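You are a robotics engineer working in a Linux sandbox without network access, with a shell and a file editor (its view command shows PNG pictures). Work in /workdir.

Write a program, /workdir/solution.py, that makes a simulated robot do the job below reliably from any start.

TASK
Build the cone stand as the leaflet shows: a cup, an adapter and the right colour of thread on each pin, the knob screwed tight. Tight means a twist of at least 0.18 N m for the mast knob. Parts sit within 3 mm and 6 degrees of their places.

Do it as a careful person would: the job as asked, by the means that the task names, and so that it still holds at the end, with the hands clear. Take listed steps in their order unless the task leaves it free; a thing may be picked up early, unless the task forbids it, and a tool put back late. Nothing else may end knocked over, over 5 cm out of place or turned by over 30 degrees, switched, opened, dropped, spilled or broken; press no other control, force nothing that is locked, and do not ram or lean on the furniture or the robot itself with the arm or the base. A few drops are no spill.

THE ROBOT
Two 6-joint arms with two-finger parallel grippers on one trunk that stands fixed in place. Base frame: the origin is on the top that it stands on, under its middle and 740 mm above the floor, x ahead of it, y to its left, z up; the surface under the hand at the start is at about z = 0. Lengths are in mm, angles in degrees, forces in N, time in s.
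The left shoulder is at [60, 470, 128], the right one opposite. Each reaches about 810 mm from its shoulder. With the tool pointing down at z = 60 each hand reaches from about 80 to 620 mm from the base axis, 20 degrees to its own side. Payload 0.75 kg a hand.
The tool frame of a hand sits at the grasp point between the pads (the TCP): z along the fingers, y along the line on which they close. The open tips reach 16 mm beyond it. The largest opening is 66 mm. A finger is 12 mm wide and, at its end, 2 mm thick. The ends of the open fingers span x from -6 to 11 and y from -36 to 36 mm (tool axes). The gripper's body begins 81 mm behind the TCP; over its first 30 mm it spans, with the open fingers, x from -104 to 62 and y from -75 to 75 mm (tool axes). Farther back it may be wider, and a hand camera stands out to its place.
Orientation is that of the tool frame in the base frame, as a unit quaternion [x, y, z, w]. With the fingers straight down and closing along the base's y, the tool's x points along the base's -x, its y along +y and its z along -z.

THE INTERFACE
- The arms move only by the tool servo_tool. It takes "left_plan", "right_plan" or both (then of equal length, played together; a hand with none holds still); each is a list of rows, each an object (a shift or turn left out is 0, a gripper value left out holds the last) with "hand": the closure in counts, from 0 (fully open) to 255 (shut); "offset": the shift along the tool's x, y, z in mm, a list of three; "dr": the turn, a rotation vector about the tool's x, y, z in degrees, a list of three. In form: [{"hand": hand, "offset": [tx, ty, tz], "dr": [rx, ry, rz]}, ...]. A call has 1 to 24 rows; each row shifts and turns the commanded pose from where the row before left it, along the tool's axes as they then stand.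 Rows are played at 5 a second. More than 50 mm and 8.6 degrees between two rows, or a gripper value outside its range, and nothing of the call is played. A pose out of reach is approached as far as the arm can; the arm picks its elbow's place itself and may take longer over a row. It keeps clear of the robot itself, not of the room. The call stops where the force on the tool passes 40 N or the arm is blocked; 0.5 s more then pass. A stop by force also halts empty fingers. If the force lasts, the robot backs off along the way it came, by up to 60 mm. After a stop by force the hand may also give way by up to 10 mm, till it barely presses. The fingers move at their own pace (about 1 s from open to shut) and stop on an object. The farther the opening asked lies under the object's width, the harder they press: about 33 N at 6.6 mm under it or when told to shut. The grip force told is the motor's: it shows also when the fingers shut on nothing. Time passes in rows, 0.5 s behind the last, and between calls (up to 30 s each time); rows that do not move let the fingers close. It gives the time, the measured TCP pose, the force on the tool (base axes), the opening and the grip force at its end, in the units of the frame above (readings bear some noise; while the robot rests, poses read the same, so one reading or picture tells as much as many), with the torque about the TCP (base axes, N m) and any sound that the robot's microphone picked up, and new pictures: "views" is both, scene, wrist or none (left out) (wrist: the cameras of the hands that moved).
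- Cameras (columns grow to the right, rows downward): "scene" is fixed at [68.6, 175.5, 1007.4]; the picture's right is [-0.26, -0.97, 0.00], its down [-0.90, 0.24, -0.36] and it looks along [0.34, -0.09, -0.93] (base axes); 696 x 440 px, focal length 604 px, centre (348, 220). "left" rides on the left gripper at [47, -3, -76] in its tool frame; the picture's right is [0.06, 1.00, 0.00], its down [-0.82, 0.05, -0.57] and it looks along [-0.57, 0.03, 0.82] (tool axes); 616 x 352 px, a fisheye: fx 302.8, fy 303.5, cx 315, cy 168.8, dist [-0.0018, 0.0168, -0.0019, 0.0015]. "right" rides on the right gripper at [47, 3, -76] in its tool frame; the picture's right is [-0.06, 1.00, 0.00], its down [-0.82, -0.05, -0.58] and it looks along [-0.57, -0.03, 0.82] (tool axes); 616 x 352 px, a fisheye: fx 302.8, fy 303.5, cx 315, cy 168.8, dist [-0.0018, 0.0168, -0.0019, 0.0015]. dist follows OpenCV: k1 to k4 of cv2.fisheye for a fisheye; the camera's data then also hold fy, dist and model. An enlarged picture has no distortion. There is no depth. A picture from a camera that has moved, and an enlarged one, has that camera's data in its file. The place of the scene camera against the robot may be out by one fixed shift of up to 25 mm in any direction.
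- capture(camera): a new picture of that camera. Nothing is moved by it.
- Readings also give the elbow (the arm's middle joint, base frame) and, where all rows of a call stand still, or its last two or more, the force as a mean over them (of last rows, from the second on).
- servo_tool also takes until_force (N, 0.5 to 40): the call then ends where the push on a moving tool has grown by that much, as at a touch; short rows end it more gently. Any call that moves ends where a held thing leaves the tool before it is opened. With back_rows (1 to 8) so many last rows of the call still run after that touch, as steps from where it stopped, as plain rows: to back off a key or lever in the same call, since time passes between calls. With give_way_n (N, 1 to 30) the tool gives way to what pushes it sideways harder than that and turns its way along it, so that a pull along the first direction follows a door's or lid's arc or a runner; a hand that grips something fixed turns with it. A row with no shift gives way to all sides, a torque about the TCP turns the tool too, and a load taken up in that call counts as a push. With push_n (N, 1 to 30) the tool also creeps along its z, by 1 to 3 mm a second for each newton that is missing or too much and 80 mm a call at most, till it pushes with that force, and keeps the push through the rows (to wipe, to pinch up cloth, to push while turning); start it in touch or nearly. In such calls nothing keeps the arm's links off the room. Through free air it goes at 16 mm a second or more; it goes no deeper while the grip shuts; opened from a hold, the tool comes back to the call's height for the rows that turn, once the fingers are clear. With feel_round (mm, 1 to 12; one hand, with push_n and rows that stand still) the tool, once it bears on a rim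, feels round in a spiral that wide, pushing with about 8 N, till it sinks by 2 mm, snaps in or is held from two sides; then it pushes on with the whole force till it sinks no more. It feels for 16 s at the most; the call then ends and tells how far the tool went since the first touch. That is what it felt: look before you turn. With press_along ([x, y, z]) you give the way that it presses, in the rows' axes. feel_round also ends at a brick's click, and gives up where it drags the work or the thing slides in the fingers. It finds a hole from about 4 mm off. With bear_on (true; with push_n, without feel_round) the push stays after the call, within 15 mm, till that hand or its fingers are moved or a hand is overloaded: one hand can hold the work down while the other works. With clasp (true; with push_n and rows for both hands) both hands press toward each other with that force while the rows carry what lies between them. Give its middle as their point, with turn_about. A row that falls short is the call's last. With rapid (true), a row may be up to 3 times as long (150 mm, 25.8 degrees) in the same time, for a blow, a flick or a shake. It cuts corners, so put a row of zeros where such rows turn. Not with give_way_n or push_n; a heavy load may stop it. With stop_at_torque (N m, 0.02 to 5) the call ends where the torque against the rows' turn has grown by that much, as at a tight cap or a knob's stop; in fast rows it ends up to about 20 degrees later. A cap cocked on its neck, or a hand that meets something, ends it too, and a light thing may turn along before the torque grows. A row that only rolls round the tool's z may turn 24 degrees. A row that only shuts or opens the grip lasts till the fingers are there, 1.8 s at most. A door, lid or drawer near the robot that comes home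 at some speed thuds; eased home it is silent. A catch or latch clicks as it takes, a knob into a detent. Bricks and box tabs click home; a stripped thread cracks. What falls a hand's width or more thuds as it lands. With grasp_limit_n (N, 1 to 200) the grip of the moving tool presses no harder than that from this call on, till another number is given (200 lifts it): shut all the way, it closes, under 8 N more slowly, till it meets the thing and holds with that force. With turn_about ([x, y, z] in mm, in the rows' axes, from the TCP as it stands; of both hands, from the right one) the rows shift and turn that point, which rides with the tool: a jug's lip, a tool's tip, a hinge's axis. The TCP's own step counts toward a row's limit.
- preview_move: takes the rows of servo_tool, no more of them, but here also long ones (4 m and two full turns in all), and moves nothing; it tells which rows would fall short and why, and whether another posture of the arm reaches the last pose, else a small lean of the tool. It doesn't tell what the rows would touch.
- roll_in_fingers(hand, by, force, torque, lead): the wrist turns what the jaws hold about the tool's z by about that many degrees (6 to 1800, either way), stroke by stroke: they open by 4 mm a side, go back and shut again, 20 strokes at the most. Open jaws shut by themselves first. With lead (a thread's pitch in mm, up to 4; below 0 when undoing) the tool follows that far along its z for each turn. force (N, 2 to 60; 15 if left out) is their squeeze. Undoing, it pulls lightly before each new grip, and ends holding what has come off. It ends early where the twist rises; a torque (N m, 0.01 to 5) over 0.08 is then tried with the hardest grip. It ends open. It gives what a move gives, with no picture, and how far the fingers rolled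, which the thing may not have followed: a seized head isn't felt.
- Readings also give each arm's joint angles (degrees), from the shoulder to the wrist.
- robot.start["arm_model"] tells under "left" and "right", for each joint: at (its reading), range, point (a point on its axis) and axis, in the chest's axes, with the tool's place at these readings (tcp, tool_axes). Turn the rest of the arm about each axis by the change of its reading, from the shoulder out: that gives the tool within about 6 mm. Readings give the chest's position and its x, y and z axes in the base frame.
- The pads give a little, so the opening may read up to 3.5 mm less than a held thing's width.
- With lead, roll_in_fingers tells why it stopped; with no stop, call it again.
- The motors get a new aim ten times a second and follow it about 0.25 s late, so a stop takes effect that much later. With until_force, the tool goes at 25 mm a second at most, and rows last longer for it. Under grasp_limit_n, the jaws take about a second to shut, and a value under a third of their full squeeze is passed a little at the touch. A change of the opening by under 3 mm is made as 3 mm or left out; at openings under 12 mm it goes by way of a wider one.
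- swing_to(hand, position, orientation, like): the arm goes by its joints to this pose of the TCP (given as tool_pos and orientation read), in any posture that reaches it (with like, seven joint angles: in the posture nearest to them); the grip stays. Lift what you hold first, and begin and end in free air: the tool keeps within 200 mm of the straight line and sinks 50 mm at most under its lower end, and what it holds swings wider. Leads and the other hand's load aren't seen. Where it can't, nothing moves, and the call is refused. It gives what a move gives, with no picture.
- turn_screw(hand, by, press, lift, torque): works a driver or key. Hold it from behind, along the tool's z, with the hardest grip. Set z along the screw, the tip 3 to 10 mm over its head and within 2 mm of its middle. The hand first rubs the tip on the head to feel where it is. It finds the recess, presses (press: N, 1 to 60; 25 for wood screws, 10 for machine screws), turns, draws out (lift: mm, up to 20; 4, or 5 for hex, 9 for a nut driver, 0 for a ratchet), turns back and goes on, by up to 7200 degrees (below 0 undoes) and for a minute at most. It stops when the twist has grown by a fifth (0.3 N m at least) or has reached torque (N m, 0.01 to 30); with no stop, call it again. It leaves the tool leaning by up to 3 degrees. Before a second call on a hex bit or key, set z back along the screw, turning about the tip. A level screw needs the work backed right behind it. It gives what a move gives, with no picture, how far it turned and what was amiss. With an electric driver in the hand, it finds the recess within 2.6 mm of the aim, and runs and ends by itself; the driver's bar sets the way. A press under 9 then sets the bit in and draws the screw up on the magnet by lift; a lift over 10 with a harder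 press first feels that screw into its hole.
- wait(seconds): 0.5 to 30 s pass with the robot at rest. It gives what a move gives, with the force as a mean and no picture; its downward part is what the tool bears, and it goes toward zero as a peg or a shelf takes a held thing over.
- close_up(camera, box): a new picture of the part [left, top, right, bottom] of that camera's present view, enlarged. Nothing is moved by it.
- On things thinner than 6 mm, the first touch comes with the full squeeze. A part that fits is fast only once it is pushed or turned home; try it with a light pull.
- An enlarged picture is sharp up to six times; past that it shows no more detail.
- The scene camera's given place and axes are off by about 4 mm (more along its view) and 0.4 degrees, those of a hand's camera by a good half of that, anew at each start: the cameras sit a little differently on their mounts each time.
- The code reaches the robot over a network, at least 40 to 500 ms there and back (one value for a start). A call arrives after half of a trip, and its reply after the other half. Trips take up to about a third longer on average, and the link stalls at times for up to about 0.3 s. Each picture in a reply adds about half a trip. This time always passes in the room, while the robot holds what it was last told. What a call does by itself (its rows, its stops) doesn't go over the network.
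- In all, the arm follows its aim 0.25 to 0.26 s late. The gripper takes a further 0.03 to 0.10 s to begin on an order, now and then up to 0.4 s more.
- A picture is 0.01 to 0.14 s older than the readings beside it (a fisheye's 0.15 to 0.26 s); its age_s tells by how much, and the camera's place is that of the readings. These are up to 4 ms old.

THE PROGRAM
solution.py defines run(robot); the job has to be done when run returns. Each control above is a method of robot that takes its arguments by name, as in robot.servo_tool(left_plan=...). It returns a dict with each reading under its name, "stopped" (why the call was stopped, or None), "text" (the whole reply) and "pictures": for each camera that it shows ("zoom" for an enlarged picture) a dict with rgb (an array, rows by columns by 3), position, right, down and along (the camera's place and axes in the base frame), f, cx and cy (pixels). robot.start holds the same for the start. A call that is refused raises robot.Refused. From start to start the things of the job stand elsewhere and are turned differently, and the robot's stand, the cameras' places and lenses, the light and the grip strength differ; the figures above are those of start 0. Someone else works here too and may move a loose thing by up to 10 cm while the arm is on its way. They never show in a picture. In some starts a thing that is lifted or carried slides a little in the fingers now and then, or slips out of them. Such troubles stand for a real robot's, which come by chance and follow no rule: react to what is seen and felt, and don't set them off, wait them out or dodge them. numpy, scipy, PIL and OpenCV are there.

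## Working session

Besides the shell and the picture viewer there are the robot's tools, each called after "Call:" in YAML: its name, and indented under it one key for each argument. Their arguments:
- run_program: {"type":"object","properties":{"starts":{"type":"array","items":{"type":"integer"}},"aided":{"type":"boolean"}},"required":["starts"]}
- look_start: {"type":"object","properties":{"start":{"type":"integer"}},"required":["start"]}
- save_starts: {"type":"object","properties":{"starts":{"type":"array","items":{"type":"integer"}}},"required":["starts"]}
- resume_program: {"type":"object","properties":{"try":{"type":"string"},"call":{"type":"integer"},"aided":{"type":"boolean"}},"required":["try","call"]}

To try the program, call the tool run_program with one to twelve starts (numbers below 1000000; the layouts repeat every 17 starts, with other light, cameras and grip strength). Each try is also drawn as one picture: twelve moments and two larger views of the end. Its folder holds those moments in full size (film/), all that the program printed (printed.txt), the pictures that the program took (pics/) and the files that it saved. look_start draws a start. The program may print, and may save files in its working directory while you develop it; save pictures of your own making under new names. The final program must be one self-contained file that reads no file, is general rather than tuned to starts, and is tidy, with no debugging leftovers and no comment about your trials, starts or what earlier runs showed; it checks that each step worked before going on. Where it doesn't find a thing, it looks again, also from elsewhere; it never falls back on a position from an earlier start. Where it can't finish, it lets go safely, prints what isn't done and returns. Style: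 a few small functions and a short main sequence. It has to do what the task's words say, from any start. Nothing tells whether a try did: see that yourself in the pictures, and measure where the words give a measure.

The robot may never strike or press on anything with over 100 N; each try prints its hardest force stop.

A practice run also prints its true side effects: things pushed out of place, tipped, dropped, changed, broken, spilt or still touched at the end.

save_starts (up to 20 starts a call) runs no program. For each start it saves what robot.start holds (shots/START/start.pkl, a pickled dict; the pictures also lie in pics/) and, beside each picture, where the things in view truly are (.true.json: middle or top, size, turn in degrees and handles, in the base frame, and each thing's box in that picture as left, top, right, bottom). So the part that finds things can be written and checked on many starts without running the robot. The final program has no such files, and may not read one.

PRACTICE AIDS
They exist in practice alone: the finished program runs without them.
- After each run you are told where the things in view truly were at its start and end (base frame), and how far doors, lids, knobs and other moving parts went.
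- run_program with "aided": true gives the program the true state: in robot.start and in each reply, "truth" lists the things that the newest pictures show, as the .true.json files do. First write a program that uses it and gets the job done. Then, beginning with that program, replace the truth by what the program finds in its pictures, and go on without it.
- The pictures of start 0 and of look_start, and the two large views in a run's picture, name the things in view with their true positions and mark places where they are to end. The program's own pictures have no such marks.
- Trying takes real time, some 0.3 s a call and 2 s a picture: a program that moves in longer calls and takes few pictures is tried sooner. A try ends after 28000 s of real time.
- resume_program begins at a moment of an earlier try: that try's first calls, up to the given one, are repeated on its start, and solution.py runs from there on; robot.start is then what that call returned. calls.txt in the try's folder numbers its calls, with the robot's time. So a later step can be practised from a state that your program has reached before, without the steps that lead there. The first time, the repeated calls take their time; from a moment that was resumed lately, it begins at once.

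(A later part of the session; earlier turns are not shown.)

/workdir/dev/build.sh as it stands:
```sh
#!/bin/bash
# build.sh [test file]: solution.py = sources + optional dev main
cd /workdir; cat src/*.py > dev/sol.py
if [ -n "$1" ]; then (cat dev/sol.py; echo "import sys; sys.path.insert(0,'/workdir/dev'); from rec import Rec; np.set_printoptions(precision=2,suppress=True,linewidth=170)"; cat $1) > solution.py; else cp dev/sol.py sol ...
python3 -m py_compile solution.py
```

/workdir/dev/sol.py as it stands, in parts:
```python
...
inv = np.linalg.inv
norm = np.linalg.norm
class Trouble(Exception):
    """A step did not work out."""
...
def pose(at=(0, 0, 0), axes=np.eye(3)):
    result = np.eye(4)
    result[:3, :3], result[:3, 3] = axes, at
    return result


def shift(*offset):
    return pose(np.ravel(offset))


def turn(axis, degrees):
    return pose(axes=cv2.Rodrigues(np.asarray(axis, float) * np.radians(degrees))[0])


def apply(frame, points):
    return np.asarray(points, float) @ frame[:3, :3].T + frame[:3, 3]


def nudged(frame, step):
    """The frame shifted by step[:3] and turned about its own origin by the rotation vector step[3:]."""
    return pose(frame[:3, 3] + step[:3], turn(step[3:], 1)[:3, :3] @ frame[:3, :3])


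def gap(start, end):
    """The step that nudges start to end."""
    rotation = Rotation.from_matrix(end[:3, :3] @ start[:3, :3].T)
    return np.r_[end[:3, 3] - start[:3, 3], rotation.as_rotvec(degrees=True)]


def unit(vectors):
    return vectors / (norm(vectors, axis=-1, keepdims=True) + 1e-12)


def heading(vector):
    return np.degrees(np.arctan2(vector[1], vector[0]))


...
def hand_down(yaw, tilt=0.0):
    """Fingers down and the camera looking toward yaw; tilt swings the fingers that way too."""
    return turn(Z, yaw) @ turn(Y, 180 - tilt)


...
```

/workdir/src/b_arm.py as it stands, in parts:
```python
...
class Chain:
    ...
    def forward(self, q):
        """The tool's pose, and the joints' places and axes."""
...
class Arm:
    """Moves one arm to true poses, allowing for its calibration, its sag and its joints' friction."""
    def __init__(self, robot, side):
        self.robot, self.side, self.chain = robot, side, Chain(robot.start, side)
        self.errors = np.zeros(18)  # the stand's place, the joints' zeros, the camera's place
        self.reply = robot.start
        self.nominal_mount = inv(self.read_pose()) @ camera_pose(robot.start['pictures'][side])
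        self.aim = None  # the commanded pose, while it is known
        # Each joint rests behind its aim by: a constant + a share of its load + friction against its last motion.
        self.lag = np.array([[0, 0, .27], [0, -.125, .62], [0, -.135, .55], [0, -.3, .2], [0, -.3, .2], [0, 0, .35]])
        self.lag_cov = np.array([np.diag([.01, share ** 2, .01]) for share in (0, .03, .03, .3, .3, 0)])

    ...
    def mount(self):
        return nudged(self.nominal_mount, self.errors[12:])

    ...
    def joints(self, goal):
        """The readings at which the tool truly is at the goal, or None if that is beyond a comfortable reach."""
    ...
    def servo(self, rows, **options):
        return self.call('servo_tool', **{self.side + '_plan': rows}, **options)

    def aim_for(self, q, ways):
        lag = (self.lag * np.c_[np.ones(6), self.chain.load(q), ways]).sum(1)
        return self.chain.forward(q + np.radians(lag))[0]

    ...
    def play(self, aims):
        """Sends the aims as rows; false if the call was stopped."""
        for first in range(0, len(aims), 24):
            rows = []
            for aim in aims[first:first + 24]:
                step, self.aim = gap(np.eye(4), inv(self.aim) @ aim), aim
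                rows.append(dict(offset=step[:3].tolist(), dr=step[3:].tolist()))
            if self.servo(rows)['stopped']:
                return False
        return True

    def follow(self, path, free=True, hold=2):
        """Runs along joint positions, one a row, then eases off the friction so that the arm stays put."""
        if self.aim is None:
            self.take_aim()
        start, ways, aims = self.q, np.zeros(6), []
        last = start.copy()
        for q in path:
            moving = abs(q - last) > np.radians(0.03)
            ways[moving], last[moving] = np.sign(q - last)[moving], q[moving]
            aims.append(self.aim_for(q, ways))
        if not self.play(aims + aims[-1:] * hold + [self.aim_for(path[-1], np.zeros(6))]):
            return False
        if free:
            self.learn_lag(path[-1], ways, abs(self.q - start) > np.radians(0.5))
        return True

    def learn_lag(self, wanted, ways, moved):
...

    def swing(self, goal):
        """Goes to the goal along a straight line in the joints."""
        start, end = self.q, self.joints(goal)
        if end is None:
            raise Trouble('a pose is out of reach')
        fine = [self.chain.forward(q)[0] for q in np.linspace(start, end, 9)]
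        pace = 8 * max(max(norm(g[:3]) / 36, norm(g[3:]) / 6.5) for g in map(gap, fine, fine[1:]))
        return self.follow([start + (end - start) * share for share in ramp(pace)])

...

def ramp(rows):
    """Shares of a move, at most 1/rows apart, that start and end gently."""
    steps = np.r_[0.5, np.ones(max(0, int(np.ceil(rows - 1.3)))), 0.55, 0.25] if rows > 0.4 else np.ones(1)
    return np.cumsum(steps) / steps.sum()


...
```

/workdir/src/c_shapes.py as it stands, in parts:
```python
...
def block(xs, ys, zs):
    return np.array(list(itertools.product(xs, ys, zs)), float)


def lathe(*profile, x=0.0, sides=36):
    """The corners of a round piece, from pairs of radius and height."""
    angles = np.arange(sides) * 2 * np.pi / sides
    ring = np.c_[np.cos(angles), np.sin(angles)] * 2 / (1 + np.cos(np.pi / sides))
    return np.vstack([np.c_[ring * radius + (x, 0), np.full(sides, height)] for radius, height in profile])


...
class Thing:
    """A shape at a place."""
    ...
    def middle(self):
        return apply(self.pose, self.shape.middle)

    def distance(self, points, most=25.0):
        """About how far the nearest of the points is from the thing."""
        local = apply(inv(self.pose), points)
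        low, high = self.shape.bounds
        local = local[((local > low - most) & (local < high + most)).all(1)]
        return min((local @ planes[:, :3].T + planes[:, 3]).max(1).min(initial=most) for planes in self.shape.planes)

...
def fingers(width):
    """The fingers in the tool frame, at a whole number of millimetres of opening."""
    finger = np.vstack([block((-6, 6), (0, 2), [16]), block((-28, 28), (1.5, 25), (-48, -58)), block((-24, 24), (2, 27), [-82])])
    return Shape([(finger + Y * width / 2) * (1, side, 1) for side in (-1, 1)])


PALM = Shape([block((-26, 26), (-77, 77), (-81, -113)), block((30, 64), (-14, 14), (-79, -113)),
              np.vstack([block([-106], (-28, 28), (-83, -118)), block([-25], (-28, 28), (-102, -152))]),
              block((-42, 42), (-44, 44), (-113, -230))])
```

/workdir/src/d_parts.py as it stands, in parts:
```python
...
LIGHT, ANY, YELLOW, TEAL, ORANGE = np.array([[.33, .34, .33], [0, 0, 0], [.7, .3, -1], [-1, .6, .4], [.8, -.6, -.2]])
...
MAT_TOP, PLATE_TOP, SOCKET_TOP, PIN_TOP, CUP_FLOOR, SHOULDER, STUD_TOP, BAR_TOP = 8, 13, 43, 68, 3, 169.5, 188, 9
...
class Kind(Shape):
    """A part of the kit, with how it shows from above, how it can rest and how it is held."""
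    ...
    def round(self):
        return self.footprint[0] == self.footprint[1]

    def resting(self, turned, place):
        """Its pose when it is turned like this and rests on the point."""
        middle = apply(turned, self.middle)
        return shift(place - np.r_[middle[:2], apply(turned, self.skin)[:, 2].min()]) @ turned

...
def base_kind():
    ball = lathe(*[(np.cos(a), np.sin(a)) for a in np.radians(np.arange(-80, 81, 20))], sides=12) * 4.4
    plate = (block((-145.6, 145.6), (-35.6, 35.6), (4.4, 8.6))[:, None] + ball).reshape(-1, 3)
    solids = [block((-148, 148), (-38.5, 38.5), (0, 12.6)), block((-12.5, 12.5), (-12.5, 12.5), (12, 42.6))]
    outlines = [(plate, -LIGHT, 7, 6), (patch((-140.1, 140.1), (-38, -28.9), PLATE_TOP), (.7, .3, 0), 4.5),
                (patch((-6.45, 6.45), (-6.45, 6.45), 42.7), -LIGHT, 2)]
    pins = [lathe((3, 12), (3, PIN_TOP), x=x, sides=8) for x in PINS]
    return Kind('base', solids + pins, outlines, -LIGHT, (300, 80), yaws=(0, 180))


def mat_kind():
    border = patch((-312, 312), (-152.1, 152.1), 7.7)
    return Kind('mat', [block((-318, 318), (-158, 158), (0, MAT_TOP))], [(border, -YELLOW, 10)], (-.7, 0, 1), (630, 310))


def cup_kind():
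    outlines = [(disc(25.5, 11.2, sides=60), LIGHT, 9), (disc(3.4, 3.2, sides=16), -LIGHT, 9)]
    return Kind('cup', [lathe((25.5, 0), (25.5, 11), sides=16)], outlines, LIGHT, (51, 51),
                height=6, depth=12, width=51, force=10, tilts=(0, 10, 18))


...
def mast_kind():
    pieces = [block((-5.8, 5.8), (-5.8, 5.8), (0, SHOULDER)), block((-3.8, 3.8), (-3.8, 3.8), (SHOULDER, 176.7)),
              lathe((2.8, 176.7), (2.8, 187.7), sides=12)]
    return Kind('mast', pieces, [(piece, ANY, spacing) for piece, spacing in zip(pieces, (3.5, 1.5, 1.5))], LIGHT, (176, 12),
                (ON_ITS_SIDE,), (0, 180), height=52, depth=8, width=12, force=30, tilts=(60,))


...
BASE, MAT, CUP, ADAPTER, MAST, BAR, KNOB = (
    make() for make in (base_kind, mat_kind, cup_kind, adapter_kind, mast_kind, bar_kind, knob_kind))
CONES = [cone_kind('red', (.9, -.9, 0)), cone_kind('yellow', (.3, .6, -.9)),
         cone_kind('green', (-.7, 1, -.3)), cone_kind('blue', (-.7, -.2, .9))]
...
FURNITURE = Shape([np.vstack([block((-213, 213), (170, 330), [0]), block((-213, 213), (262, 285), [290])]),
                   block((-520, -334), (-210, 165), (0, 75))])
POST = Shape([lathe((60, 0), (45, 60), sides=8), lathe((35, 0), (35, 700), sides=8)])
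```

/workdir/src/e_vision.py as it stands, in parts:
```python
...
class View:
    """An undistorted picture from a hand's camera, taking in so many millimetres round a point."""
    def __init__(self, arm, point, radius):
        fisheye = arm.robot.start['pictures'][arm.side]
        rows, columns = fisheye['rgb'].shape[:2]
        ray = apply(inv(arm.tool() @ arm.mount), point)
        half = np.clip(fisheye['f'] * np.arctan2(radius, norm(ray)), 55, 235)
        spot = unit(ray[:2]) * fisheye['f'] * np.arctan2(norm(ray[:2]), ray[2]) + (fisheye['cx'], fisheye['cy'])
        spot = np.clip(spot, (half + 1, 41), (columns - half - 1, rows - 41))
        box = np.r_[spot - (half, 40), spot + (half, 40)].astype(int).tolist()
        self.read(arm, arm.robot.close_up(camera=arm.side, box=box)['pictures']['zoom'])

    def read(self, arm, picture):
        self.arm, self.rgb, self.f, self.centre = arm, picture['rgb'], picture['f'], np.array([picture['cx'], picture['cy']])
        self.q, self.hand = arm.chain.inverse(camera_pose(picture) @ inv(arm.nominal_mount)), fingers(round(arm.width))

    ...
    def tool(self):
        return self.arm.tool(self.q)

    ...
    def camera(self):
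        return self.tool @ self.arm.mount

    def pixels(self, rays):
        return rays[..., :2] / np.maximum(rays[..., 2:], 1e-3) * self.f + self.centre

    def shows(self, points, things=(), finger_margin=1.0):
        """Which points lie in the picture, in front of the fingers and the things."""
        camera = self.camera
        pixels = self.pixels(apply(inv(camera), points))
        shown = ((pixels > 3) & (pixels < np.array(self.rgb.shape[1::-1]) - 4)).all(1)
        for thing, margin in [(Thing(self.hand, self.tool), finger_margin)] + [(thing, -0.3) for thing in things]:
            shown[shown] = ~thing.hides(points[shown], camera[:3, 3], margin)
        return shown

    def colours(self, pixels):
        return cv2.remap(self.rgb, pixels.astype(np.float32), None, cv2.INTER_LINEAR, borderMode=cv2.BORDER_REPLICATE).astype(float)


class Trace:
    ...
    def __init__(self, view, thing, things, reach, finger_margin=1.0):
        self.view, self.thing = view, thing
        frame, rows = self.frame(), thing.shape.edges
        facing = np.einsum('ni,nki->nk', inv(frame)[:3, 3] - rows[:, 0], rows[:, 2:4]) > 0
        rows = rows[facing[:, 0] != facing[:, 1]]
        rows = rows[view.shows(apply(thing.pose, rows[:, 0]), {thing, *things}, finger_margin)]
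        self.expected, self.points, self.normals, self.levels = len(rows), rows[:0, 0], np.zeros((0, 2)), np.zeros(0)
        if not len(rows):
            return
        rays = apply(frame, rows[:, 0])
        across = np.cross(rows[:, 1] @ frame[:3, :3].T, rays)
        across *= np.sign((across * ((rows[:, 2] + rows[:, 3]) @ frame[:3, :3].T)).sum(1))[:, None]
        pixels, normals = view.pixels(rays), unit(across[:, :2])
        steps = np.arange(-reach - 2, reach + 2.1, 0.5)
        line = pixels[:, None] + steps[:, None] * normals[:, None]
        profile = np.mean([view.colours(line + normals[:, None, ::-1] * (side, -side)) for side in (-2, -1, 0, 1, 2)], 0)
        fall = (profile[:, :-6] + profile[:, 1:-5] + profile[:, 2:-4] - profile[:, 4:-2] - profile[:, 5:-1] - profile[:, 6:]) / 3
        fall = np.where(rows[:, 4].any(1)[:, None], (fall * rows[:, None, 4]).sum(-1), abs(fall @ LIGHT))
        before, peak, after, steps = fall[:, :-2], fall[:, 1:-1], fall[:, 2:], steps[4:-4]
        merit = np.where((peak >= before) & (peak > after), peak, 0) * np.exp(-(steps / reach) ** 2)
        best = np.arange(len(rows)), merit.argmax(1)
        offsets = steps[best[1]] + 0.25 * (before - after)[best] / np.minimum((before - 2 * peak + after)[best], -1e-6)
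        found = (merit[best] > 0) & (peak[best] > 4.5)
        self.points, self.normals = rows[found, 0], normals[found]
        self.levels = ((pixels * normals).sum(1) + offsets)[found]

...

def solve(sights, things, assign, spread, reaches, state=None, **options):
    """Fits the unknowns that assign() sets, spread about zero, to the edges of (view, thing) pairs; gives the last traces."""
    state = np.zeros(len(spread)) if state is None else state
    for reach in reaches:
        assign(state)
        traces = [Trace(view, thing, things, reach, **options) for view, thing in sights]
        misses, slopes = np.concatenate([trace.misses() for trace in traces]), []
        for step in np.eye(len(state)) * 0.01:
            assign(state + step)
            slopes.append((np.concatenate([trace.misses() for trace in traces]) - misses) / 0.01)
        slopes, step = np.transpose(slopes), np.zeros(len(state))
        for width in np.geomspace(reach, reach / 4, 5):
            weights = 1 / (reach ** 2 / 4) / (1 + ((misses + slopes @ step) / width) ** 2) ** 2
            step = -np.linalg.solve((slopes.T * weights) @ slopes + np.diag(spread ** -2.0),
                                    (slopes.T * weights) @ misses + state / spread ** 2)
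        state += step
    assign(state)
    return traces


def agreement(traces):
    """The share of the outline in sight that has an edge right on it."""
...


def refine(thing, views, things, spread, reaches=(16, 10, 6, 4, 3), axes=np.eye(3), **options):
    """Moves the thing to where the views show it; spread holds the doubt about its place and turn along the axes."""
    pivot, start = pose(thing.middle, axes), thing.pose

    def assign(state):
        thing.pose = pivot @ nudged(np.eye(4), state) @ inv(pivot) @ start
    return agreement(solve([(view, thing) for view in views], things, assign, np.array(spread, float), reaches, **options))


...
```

```bash
cd /workdir; python3 - <<'E'
s=open('src/d_parts.py').read()
s=s.replace("block((-148, 148), (-38.5, 38.5), (0, 12.6))","block((-147.5, 147.5), (-37.5, 37.5), (0, 12.6))").replace("(-152.1, 152.1), 7.7)","(-152.1, 152.1), 7.8)")
s=s.replace("""    return Kind('cup', [lathe((25.5, 0), (25.5, 11), sides=16)], outlines,""","""    wall = [apply(turn(Z, yaw), block((23, 25), (-7, 7), (0, 11))) for yaw in range(0, 360, 36)]
    return Kind('cup', wall + [lathe((25, 0), (25, CUP_FLOOR), sides=12)], outlines,""")
s=s.replace("zip(pieces, (3.5, 1.5, 1.5))], LIGHT, (176, 12)","zip(pieces, (3.5, 1.5, 1.5))], (-.5, 0, 1.5), (176, 12)")
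open('src/d_parts.py','w').write(s)

s=open('src/b_arm.py').read()
s=s.replace("""        self.aim = None  # the commanded pose, while it is known
""","""        self.aim = None  # the commanded pose, while it is known
        self.load = self.held = None  # the thing in the fingers, and its pose in the tool frame
""")
s=s.replace('''        """Sends the aims as rows; false if the call was stopped."""
''','''        """Sends the aims as rows."""
''').replace("""                return False
        return True

    def follow""","""                raise Trouble('a move was stopped: ' + self.reply['stopped'])

    def follow""").replace("""        if not self.play(aims + aims[-1:] * hold + [self.aim_for(path[-1], np.zeros(6))]):
            return False
        if free:
            self.learn_lag(path[-1], ways, abs(self.q - start) > np.radians(0.5))
        return True
""","""        self.play(aims + aims[-1:] * 2 + [self.aim_for(path[-1], np.zeros(6))])
        if free:
            self.learn_lag(path[-1], ways, abs(self.q - start) > np.radians(0.5))
""").replace("def follow(self, path, free=True, hold=2)","def follow(self, path, free=True)")
i,j=s.index("    def swing("),s.index("def ramp(")
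s=s[:i]+'''    def route(self, *stations):
        """Rows of joint positions along straight lines in the joints."""
        path = []
        for start, end in zip(stations, stations[1:]):
            fine = [self.chain.forward(q)[0] for q in np.linspace(start, end, 9)]
            rows = 8 * max(max(norm(step[:3]) / 36, norm(step[3:]) / 6.5) for step in map(gap, fine, fine[1:]))
            path += [start + (end - start) * share for share in ramp(rows)]
        return path

    def slide(self, *goals, pace=20, free=True):
        """Goes through the goals along straight lines, by at most pace mm a row."""
        path = []
        for start, goal in zip((self.tool(), *goals), goals):
            step = gap(start, goal)
            path += [self.joints(nudged(start, step * share)) for share in ramp(max(norm(step[:3]) / pace, norm(step[3:]) / 4))]
        if any(q is None for q in path):
            raise Trouble('a pose is out of reach')
        self.follow(path, free)

    def settle(self, goal, within=0.5):
        """Goes to the goal again and again, till the tool rests that near to it sideways."""
        for _ in range(8):
            miss = gap(self.tool(), goal)
            if norm(miss[:2]) < within and abs(miss[2]) < 2 and norm(miss[3:]) < 0.5:
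                break
            self.slide(goal, pace=10)

    def open(self, width):
        self.servo([dict(hand=int(255 * max(0, 1 - width / 66))), {}])

    def shut(self, force):
        self.servo([dict(hand=255), {}, {}], grasp_limit_n=force)


'''+s[j:]
open('src/b_arm.py','w').write(s)

s=open('src/e_vision.py').read()
i,j=s.index("        half = np.clip(fisheye['f']"),s.index("        box = np.r_")
s=s[:i]+'''        wanted = unit(ray[:2]) * fisheye['f'] * np.arctan2(norm(ray[:2]), ray[2]) + (fisheye['cx'], fisheye['cy'])
        spot = np.clip(wanted, (150, 41), (columns - 150, rows - 41))
        half = np.clip(fisheye['f'] * np.arctan2(radius, norm(ray)) + abs(wanted - spot).max(), 55, 235)
        spot[0] = np.clip(spot[0], half + 1, columns - half - 1)
'''+s[j:]
i,j=s.index("def refine("),len(s)
s=s[:i]+'''def refine(thing, views, things, spread, reaches=(16, 10, 6, 4, 3), pivot=None):
    """Moves the thing to where the views show it; spread holds the doubt about its shifts and turns at the pivot."""
    pivot, start = shift(thing.middle) if pivot is None else pivot, thing.pose

    def assign(state):
        thing.pose = pivot @ nudged(np.eye(4), state) @ inv(pivot) @ start
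    return agreement(solve([(view, thing) for view in views], things, assign, np.array(spread, float), reaches))


def chart(views, things, tint, height):
    """A grid of places over the table, the tint that the views show there at a height, and where they show it."""
    grid = np.dstack(np.meshgrid(np.arange(80, 700, 3.0), np.arange(-420, 580, 3.0), [height]))
    total, weight = 0, 0
    for view in views:
        rays = apply(inv(view.camera), grid)
        share = view.shows(grid.reshape(-1, 3), things).reshape(grid.shape[:2]) * (300 / norm(rays, axis=2)) ** 4
        total, weight = total + share * (view.colours(view.pixels(rays)) @ tint), weight + share
    seen, tones = weight > 0, total / (weight + 1e-9)
    return grid[..., :2], np.where(seen, tones, np.median(tones[seen])), seen


def blobs(kind, views, things, height, count):
    """The likeliest places and yaws of patches with the kind's tint and footprint."""
    grid, tones, seen = chart(views, things, kind.tint, height)
    half, border = np.array(kind.footprint) / 2, np.clip(min(kind.footprint) / 2, 7, 20)
    yaws, scores = [0] if kind.round else range(0, 180, 3), []
    span = np.arange(-(n := int(norm(half + border) / 3)), n + 1) * 3
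    for yaw in yaws:
        local = np.dstack(np.meshgrid(span, span)) @ turn(Z, yaw)[:2, :2]
        beyond = norm(local, axis=2) - half[0] if kind.round else (abs(local) - half).max(2)
        inside, ring = beyond < 0, (beyond >= 0) & (beyond < border)
        sides = [ring & (local @ way > 0) for way in ((0, 1), (0, -1), (1, 0), (-1, 0))[:4 if kind.round else 2]]
        scores.append(np.min([cv2.filter2D(tones, -1, inside / inside.sum() - side / side.sum()) for side in sides], 0))
    best, turns = np.max(scores, 0) * seen, np.argmax(scores, 0)
    for _ in range(count):
        spot = np.unravel_index(best.argmax(), best.shape)
        if best[spot] > 4:
            yield grid[spot], yaws[turns[spot]]
        best[norm(grid - grid[spot], axis=2) < max(30, min(kind.footprint) * 0.8)] = 0
'''
s=s.replace("np.dstack(np.meshgrid(np.arange(80, 700, 3.0), np.arange(-420, 580, 3.0), [height]))","np.dstack(np.meshgrid(np.arange(80, 700, 3.0), np.arange(-420, 580, 3.0), [height]))")
s=s.replace(", finger_margin=1.0)",")").replace("(Thing(self.hand, self.tool), finger_margin)","(Thing(self.hand, self.tool), 1)").replace(", {thing, *things}, finger_margin)",", {thing, *things})").replace(", state=None, **options)",", state=None)").replace("reach, **options)","reach)")
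open('src/e_vision.py','w').write(s)
E
cat > src/f_cell.py <<'E'

# ---------------------------------------------------------------- the table

ARM_DOUBT = np.r_[10, 10, 4, .5, .5, 1, [2.5] * 6, [2.5] * 3, [.3] * 3]
# Looks for each arm's calibration: the point from the base's middle, the hand's yaw and tilt, the camera's distance.
TOURS = dict(left=[(0, 170, -10, -15, 320), (0, 0, 0, -10, 300), (0, 80, -130, -10, 240), (0, 50, 20, 20, 260), (-40, 50, 150, -5, 260),
                   (-80, -90, -120, -5, 290), (0, -60, -90, 0, 210), (50, 190, 60, 0, 270)],
             right=[(0, -150, 20, 15, 280), (-90, -200, 110, 0, 300), (-70, -280, 170, -10, 280), (40, -260, 50, -5, 330),
                    (-40, -320, -40, 0, 300), (140, -300, 40, 10, 300)])
BACK_OFF = shift(-60 * Z)


class Table:
    """What is known of the things on the table, and the arms' ways among them."""

    def __init__(self, robot):
        self.left, self.right = Arm(robot, 'left'), Arm(robot, 'right')
        self.fixtures, self.loose, self.fitted = [Thing(POST, np.eye(4))], [], []
        self.base = self.mat = None
        self.working = self.right

    @property
    def things(self):
        return self.fixtures + self.loose + self.fitted

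    def floor(self, place):
        """The point of the mat or the table under a place."""
        on_mat = self.mat is None or self.mat.distance(np.r_[place[:2], 4][None]) < 0
        return np.r_[place[:2], MAT_TOP * on_mat]

    def crowding(self, tools, width, load=None, ignore=None, room=8):
        """Grows as the hand and its load come near to things at these poses; over 100 they touch."""
        small = fingers(round(width)).skin if load is None else np.vstack([fingers(round(width)).skin, load])
        cost = 0
        for points, spare, wanted in (small, 0, room), (PALM.skin, 4, 20):
            points = np.vstack([apply(tool, points) for tool in tools])
            gaps = np.array([points[:, 2].min()] + [thing.distance(points) for thing in self.things if thing is not ignore]) - spare
            cost += (10 * np.maximum(0, 1 - gaps / wanted) ** 2 + 100 * (gaps < 0.5)).sum()
        return cost

    def travel(self, arm, goal):
        """Swings an arm to the goal over whatever lies between, with the other arm out of the way."""
        if arm is not self.working:
            self.park(self.working)
            self.working = arm
        start, end = arm.q, arm.joints(goal)
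        if end is None:
            raise Trouble('a pose is out of reach')
        load = apply(arm.held, arm.load.shape.skin) if arm.load else None
        best = np.inf, None
        for lift in (0, 4, 8, 13, 19, 26):
            raised = [q - np.radians([0, lift, 0, 0, 0, 0]) for q in (start, end)]
            path = arm.route(start, *raised, end) if lift else arm.route(start, end)
            tools = [arm.tool(q) for q in path] + [arm.tool((q + after) / 2) for q, after in zip(path, path[1:])]
            cost = self.crowding(tools, arm.width, load, arm.load, room=20) + lift / 8
            if cost < best[0]:
                best = cost, path
            if best[0] < (lift + 4) / 8:
                break
        arm.follow(best[1])

    def park(self, arm):
        side = np.sign(arm.chain.points[1, 1])
        self.travel(arm, shift(240, 420 * side, 250) @ hand_down(-20 * side))

    def look(self, arm, point, yaw, tilt=0, distance=300):
        """A wide view of the point, from as near to that stance as the arm can go."""
        goal = hand_down(yaw, tilt)
        goal[:3, 3] = point - apply(goal, arm.mount[:3, 3] + distance * np.array([-0.4, 0, 0.917]))
        homeward = shift(25 * unit((arm.chain.points[1] - goal[:3, 3]) * (1, 1, 0)))
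        for _ in range(12):
            if arm.joints(goal) is not None and self.crowding([goal], 66, room=25) < 3:
                break
            goal = homeward @ goal
        self.travel(arm, goal)
        if arm.width < 60:
            arm.open(66)
        return View(arm, point, distance)

    def detect(self, kind, views, count=1, spread=(10, 10, 3, 5, 5, 10), needed=0.5):
        """Things of a kind that the views show, the clearest first."""
        found, height = [], dict(mat=MAT_TOP, base=20, mast=28, bar=26).get(kind.name, MAT_TOP + 2 + kind.middle[2] * 0.7)
        for place, yaw in blobs(kind, views, self.fixtures[:2], height, count + 2):
            point = self.floor(place) + Z * dict(mat=-MAT_TOP, mast=10, bar=10).get(kind.name, 0)
            near = [view for view in views if view.shows(np.r_[place, height][None], self.fixtures[:2])[0]]
            near = sorted(near, key=lambda view: norm(view.camera[:3, 3] - point))[:3]
            guesses = [Thing(kind, kind.resting(turn(Z, yaw) @ rest, point)) for rest in kind.rests]
            scores = [refine(guess, near, self.things, spread, (20, 12, 7, 4, 3)) for guess in guesses]
            note('detect', kind=kind.name, place=place, scores=scores, middle=guesses[np.argmax(scores)].middle)
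            found.append((max(scores), guesses[np.argmax(scores)]))
        clear = []
        for score, thing in sorted(found, key=lambda pair: -pair[0]):
            if score > needed and all(norm(thing.middle - other.middle) > 15 for other in clear + self.fitted if other.shape is kind):
                clear.append(thing)
        return clear[:count]

    def adjust(self, views, reaches):
        """Fits the errors of the views' arm to the base's and mat's edges; for the left arm, their places too."""
        arm, marks = views[0].arm, [mark for mark in (self.base, self.mat) if mark]
        starts, doubt = [mark.pose for mark in marks], 1 if arm is self.left else 1e-4

        def assign(state):
            arm.errors = state[:18]
            for mark, start, (x, y, yaw) in zip(marks, starts, state[18:].reshape(-1, 3)):
                mark.pose = nudged(start, np.array([x, y, 0, 0, 0, yaw]))
        spread = np.r_[ARM_DOUBT, np.tile([40, 40, 8], len(marks)) * doubt]
        return agreement(solve(list(itertools.product(views, marks)), self.things, assign, spread, reaches,
                               np.r_[arm.errors, np.zeros(3 * len(marks))]))

    def sight_base(self, arm):
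        """Finds the base with an arm that is not calibrated yet, and gives that view."""
        side = np.sign(arm.chain.points[1, 1])
        for x, y, yaw in (370, 110, 65), (370, 20, 75), (370, 200, 85), (300, 110, 45), (420, 110, 90):
            view = self.look(arm, np.array([x, y, MAT_TOP]), -yaw * side, 7 - 8 * side, 355 - 25 * side)
            known, self.fixtures = self.fixtures, self.fixtures[:1]
            bases = self.detect(BASE, [view], spread=(30, 30, 20, 5, 5, 10), needed=0.72)
            self.fixtures = known
            for base in bases:
                self.base = self.base or Thing(BASE, shift(self.floor(base.pose[:, 3])) @ turn(Z, heading(base.pose[:, 0])))
                arm.errors[:6] = gap(arm.stand @ shift(arm.chain.points[1]), self.base.pose @ inv(base.pose) @ shift(arm.chain.points[1]))
                return view
        raise Trouble('the base is not to be seen')

    def calibrate(self, arm):
        """Learns where the arm's tool truly is from a tour of looks at the base and the mat; gives the views."""
        views = [self.sight_base(arm)]
        self.adjust(views, (8, 6, 4))
        for x, y, *stance in TOURS[arm.side]:
            views.append(self.look(arm, self.base.pose[:3, 3] + (x, y, 0), *stance))
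            score = self.adjust(views, (24, 12, 6, 3))
            if self.mat is None and len(views) > 2:
                self.find_mat(views)
        note('calibrated', side=arm.side, score=score, errors=arm.errors, base=self.base.pose)
        if score < 0.55 or self.mat is None:
            raise Trouble(f'the {arm.side} arm could not be calibrated')
        return views

    def find_mat(self, views):
        for self.mat in self.detect(MAT, views, spread=(30, 30, .01, .01, .01, 5)):
            self.mat.pose = shift(*self.mat.pose[:2, 3], 0) @ turn(Z, heading(self.mat.pose[:, 0]) % 180 - 180)
            self.fixtures += [Thing(FURNITURE, self.mat.pose), self.mat, self.base]
E
cat > src/z_dev.py <<'E'

def note(tag, **k):
    np.set_printoptions(precision=2, suppress=True, linewidth=200)
    f = lambda v: ('%.2f' % v if isinstance(v, float) else str(np.r_[v[:3, 3], gap(np.eye(4), v)[3:]]) if np.shape(v) == (4, 4) else str(np.array(v)) if isinstance(v, (list, tuple)) else str(v))
    print(getattr(DEV.get('rec'), 'n', ''), tag, ' '.join('%s=%s' % (a, f(b)) for a, b in k.items()), flush=True)
    if DEV.get('rec'):
        DEV['rec'].note(tag, **k)
DEV = {}
E
cat > dev/x3.py <<'E'
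def run(robot):
    robot=DEV['rec']=Rec(robot); T=Table(robot)
    views=T.calibrate(T.left); views+=T.calibrate(T.right)
    import time
    for kind,n in [(c,1) for c in CONES]+[(ADAPTER,4),(BAR,1),(MAST,1),(CUP,4),(KNOB,1)]:
        t=time.time(); f=T.detect(kind,views,n); T.loose+=f
        for th in f: print('FOUND',kind.name,th.middle,th.pose[:3,2],time.time()-t)
E
dev/build.sh dev/x3.py; cd dev; cat > t12.py <<'E'
from off import *
run=sys.argv[1]; arms,V=load(run); arms['left'].errors,arms['right'].errors,bp,mp=pickle.load(open(f'/tmp/cal_{run}.pkl','rb'))
T=Table(arms['left'].robot); T.left,T.right=arms['left'],arms['right']; V=[v for v in V if v.tag=='cal']
print(T.detect(BASE,V[:1],spread=(30, 30, 20, 5, 5, 10)))
T.base=Thing(BASE,bp); T.find_mat(V[:3]); print(T.mat.pose)
for kind,n in [(c,1) for c in CONES]+[(ADAPTER,4),(BAR,1),(MAST,1),(CUP,4),(KNOB,1)]:
    t=time.time(); f=T.detect(kind,V,n); T.loose+=f
    print('FOUND',kind.name,len(f),time.time()-t)
E
python3 t12.py 009_start14
```

```text
 detect kind=base place=[374. 153.] scores=[0.68 0.97] middle=[375.35 153.24  42.34]
 detect kind=base place=[374.  69.] scores=[0.31 0.59] middle=[376.68  53.55  41.21]
 detect kind=base place=[374. 219.] scores=[0.3  0.61] middle=[375.42 210.62  43.29]
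[<sol.Thing object at 0x7fbd5b451220>]
 detect kind=mat place=[368. 153.] scores=[0.87] middle=[370.42 153.63   0.  ]
 detect kind=mat place=[698.  99.] scores=[0.62] middle=[682.28  98.88   0.  ]
 detect kind=mat place=[698. 402.] scores=[0.61] middle=[679.88 409.85  -0.  ]
[[  0.01   1.     0.   370.42]
 [ -1.     0.01   0.   153.63]
 [  0.     0.     1.     0.  ]
 [  0.     0.     0.     1.  ]]
 detect kind=red cone place=[ 488. -162.] scores=[0.96 0.21 0.14 0.27 0.24 0.28 0.24 0.16 0.2 ] middle=[ 489.7  -161.13   41.76]
 detect kind=red cone place=[320. 360.] scores=[0.12 0.07 0.1  0.14 0.15 0.13 0.04 0.04 0.03] middle=[328.1  344.37  25.97]
 detect kind=red cone place=[320. 426.] scores=[0.22 0.03 0.08 0.12 0.1  0.14 0.07 0.07 0.09] middle=[307.76 431.13  41.11]
FOUND red cone 1 1.6440839767456055
 detect kind=yellow cone place=[491. -51.] scores=[0.91 0.2  0.33 0.21 0.28 0.24 0.3  0.29 0.22] middle=[486.83 -55.08  42.31]
 detect kind=yellow cone place=[320. 360.] scores=[0.12 0.07 0.03 0.14 0.15 0.13 0.04 0.03 0.03] middle=[328.16 344.23  25.95]
 detect kind=yellow cone place=[515. 111.] scores=[0.14 0.06 0.1  0.19 0.08 0.13 0.18 0.46 0.09] middle=[515.25 110.59  30.94]
FOUND yellow cone 1 1.5198025703430176
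 detect kind=green cone place=[479. 126.] scores=[0.1  0.1  0.09 0.26 0.1  0.06 0.06 0.28 0.09] middle=[476.65 127.07  24.73]
 detect kind=green cone place=[479. 234.] scores=[0.12 0.09 0.09 0.25 0.15 0.07 0.12 0.35 0.12] middle=[478.79 240.03  20.36]
 detect kind=green cone place=[479. 183.] scores=[0.11 0.13 0.08 0.3  0.1  0.05 0.07 0.34 0.11] middle=[479.32 187.87  20.18]
FOUND green cone 0 1.4977786540985107
 detect kind=blue cone place=[476. 123.] scores=[0.08 0.11 0.12 0.26 0.09 0.07 0.07 0.24 0.1 ] middle=[475.37 119.57  26.79]
 detect kind=blue cone place=[476.  63.] scores=[0.13 0.13 0.15 0.14 0.21 0.1  0.18 0.23 0.18] middle=[485.55  57.    26.35]
 detect kind=blue cone place=[476. 249.] scores=[0.11 0.11 0.18 0.31 0.1  0.06 0.14 0.3  0.14] middle=[478.46 250.69  20.81]
FOUND blue cone 0 1.621692419052124
 detect kind=adapter place=[317. 435.] scores=[0.96 0.15 0.18 0.24 0.36 0.22 0.18 0.31 0.23] middle=[318.25 432.95  26.11]
 detect kind=adapter place=[317. 363.] scores=[0.97 0.26 0.25 0.16 0.37 0.26 0.17 0.2  0.2 ] middle=[318.89 362.94  26.26]
 detect kind=adapter place=[248. 363.] scores=[0.96 0.26 0.31 0.21 0.47 0.51 0.24 0.18 0.27] middle=[250.72 362.42  26.03]
 detect kind=adapter place=[248. 435.] scores=[0.97 0.23 0.21 0.61 0.62 0.23 0.35 0.41 0.35] middle=[249.99 432.72  25.89]
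 detect kind=adapter place=[521. 111.] scores=[0.08 0.07 0.09 0.18 0.1  0.14 0.07 0.26 0.13] middle=[511.78 107.92  23.7 ]
 detect kind=adapter place=[521. 261.] scores=[0.14 0.13 0.09 0.14 0.06 0.14 0.05 0.15 0.12] middle=[522.42 263.12  14.27]
FOUND adapter 4 2.649184465408325
 detect kind=bar place=[485. 156.] scores=[0.93] middle=[485.34 154.19  22.83]
 detect kind=bar place=[485. 126.] scores=[0.44] middle=[485.47 134.52  22.66]
 detect kind=bar place=[485. 186.] scores=[0.33] middle=[487.05 196.52  19.29]
FOUND bar 1 1.0988082885742188
 detect kind=mast place=[266. 153.] scores=[0.68 0.8 ] middle=[265.   155.33  23.49]
 detect kind=mast place=[266. 183.] scores=[0.58 0.53] middle=[264.82 183.43  23.24]
 detect kind=mast place=[266. 213.] scores=[0.52 0.55] middle=[264.62 209.72  23.13]
FOUND mast 1 1.240297555923462
 detect kind=cup place=[401. 441.] scores=[0.95] middle=[401.27 438.35  14.16]
 detect kind=cup place=[485. 444.] scores=[0.94] middle=[483.21 438.83  14.4 ]
 detect kind=cup place=[440. 186.] scores=[0.19] middle=[438.85 185.04  11.74]
 detect kind=cup place=[440. 135.] scores=[0.14] middle=[439.17 134.93  13.6 ]
 detect kind=cup place=[440.  93.] scores=[0.16] middle=[439.52  93.51  11.52]
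 detect kind=cup place=[401. 360.] scores=[0.96] middle=[401.84 358.55  13.96]
FOUND cup 3 0.8983938694000244
 detect kind=knob place=[191.  45.] scores=[0.43 0.67 0.39 0.34 0.37 0.71 0.44 0.45 0.51] middle=[189.4   47.43  11.95]
 detect kind=knob place=[500. 480.] scores=[0.48 0.46 0.3  0.43 0.35 0.39 0.38 0.48 0.39] middle=[509.59 484.9   14.23]
 detect kind=knob place=[437. 480.] scores=[0.29 0.27 0.36 0.33 0.31 0.27 0.27 0.29 0.28] middle=[439.28 479.66  13.63]
FOUND knob 1 1.7258985042572021
```

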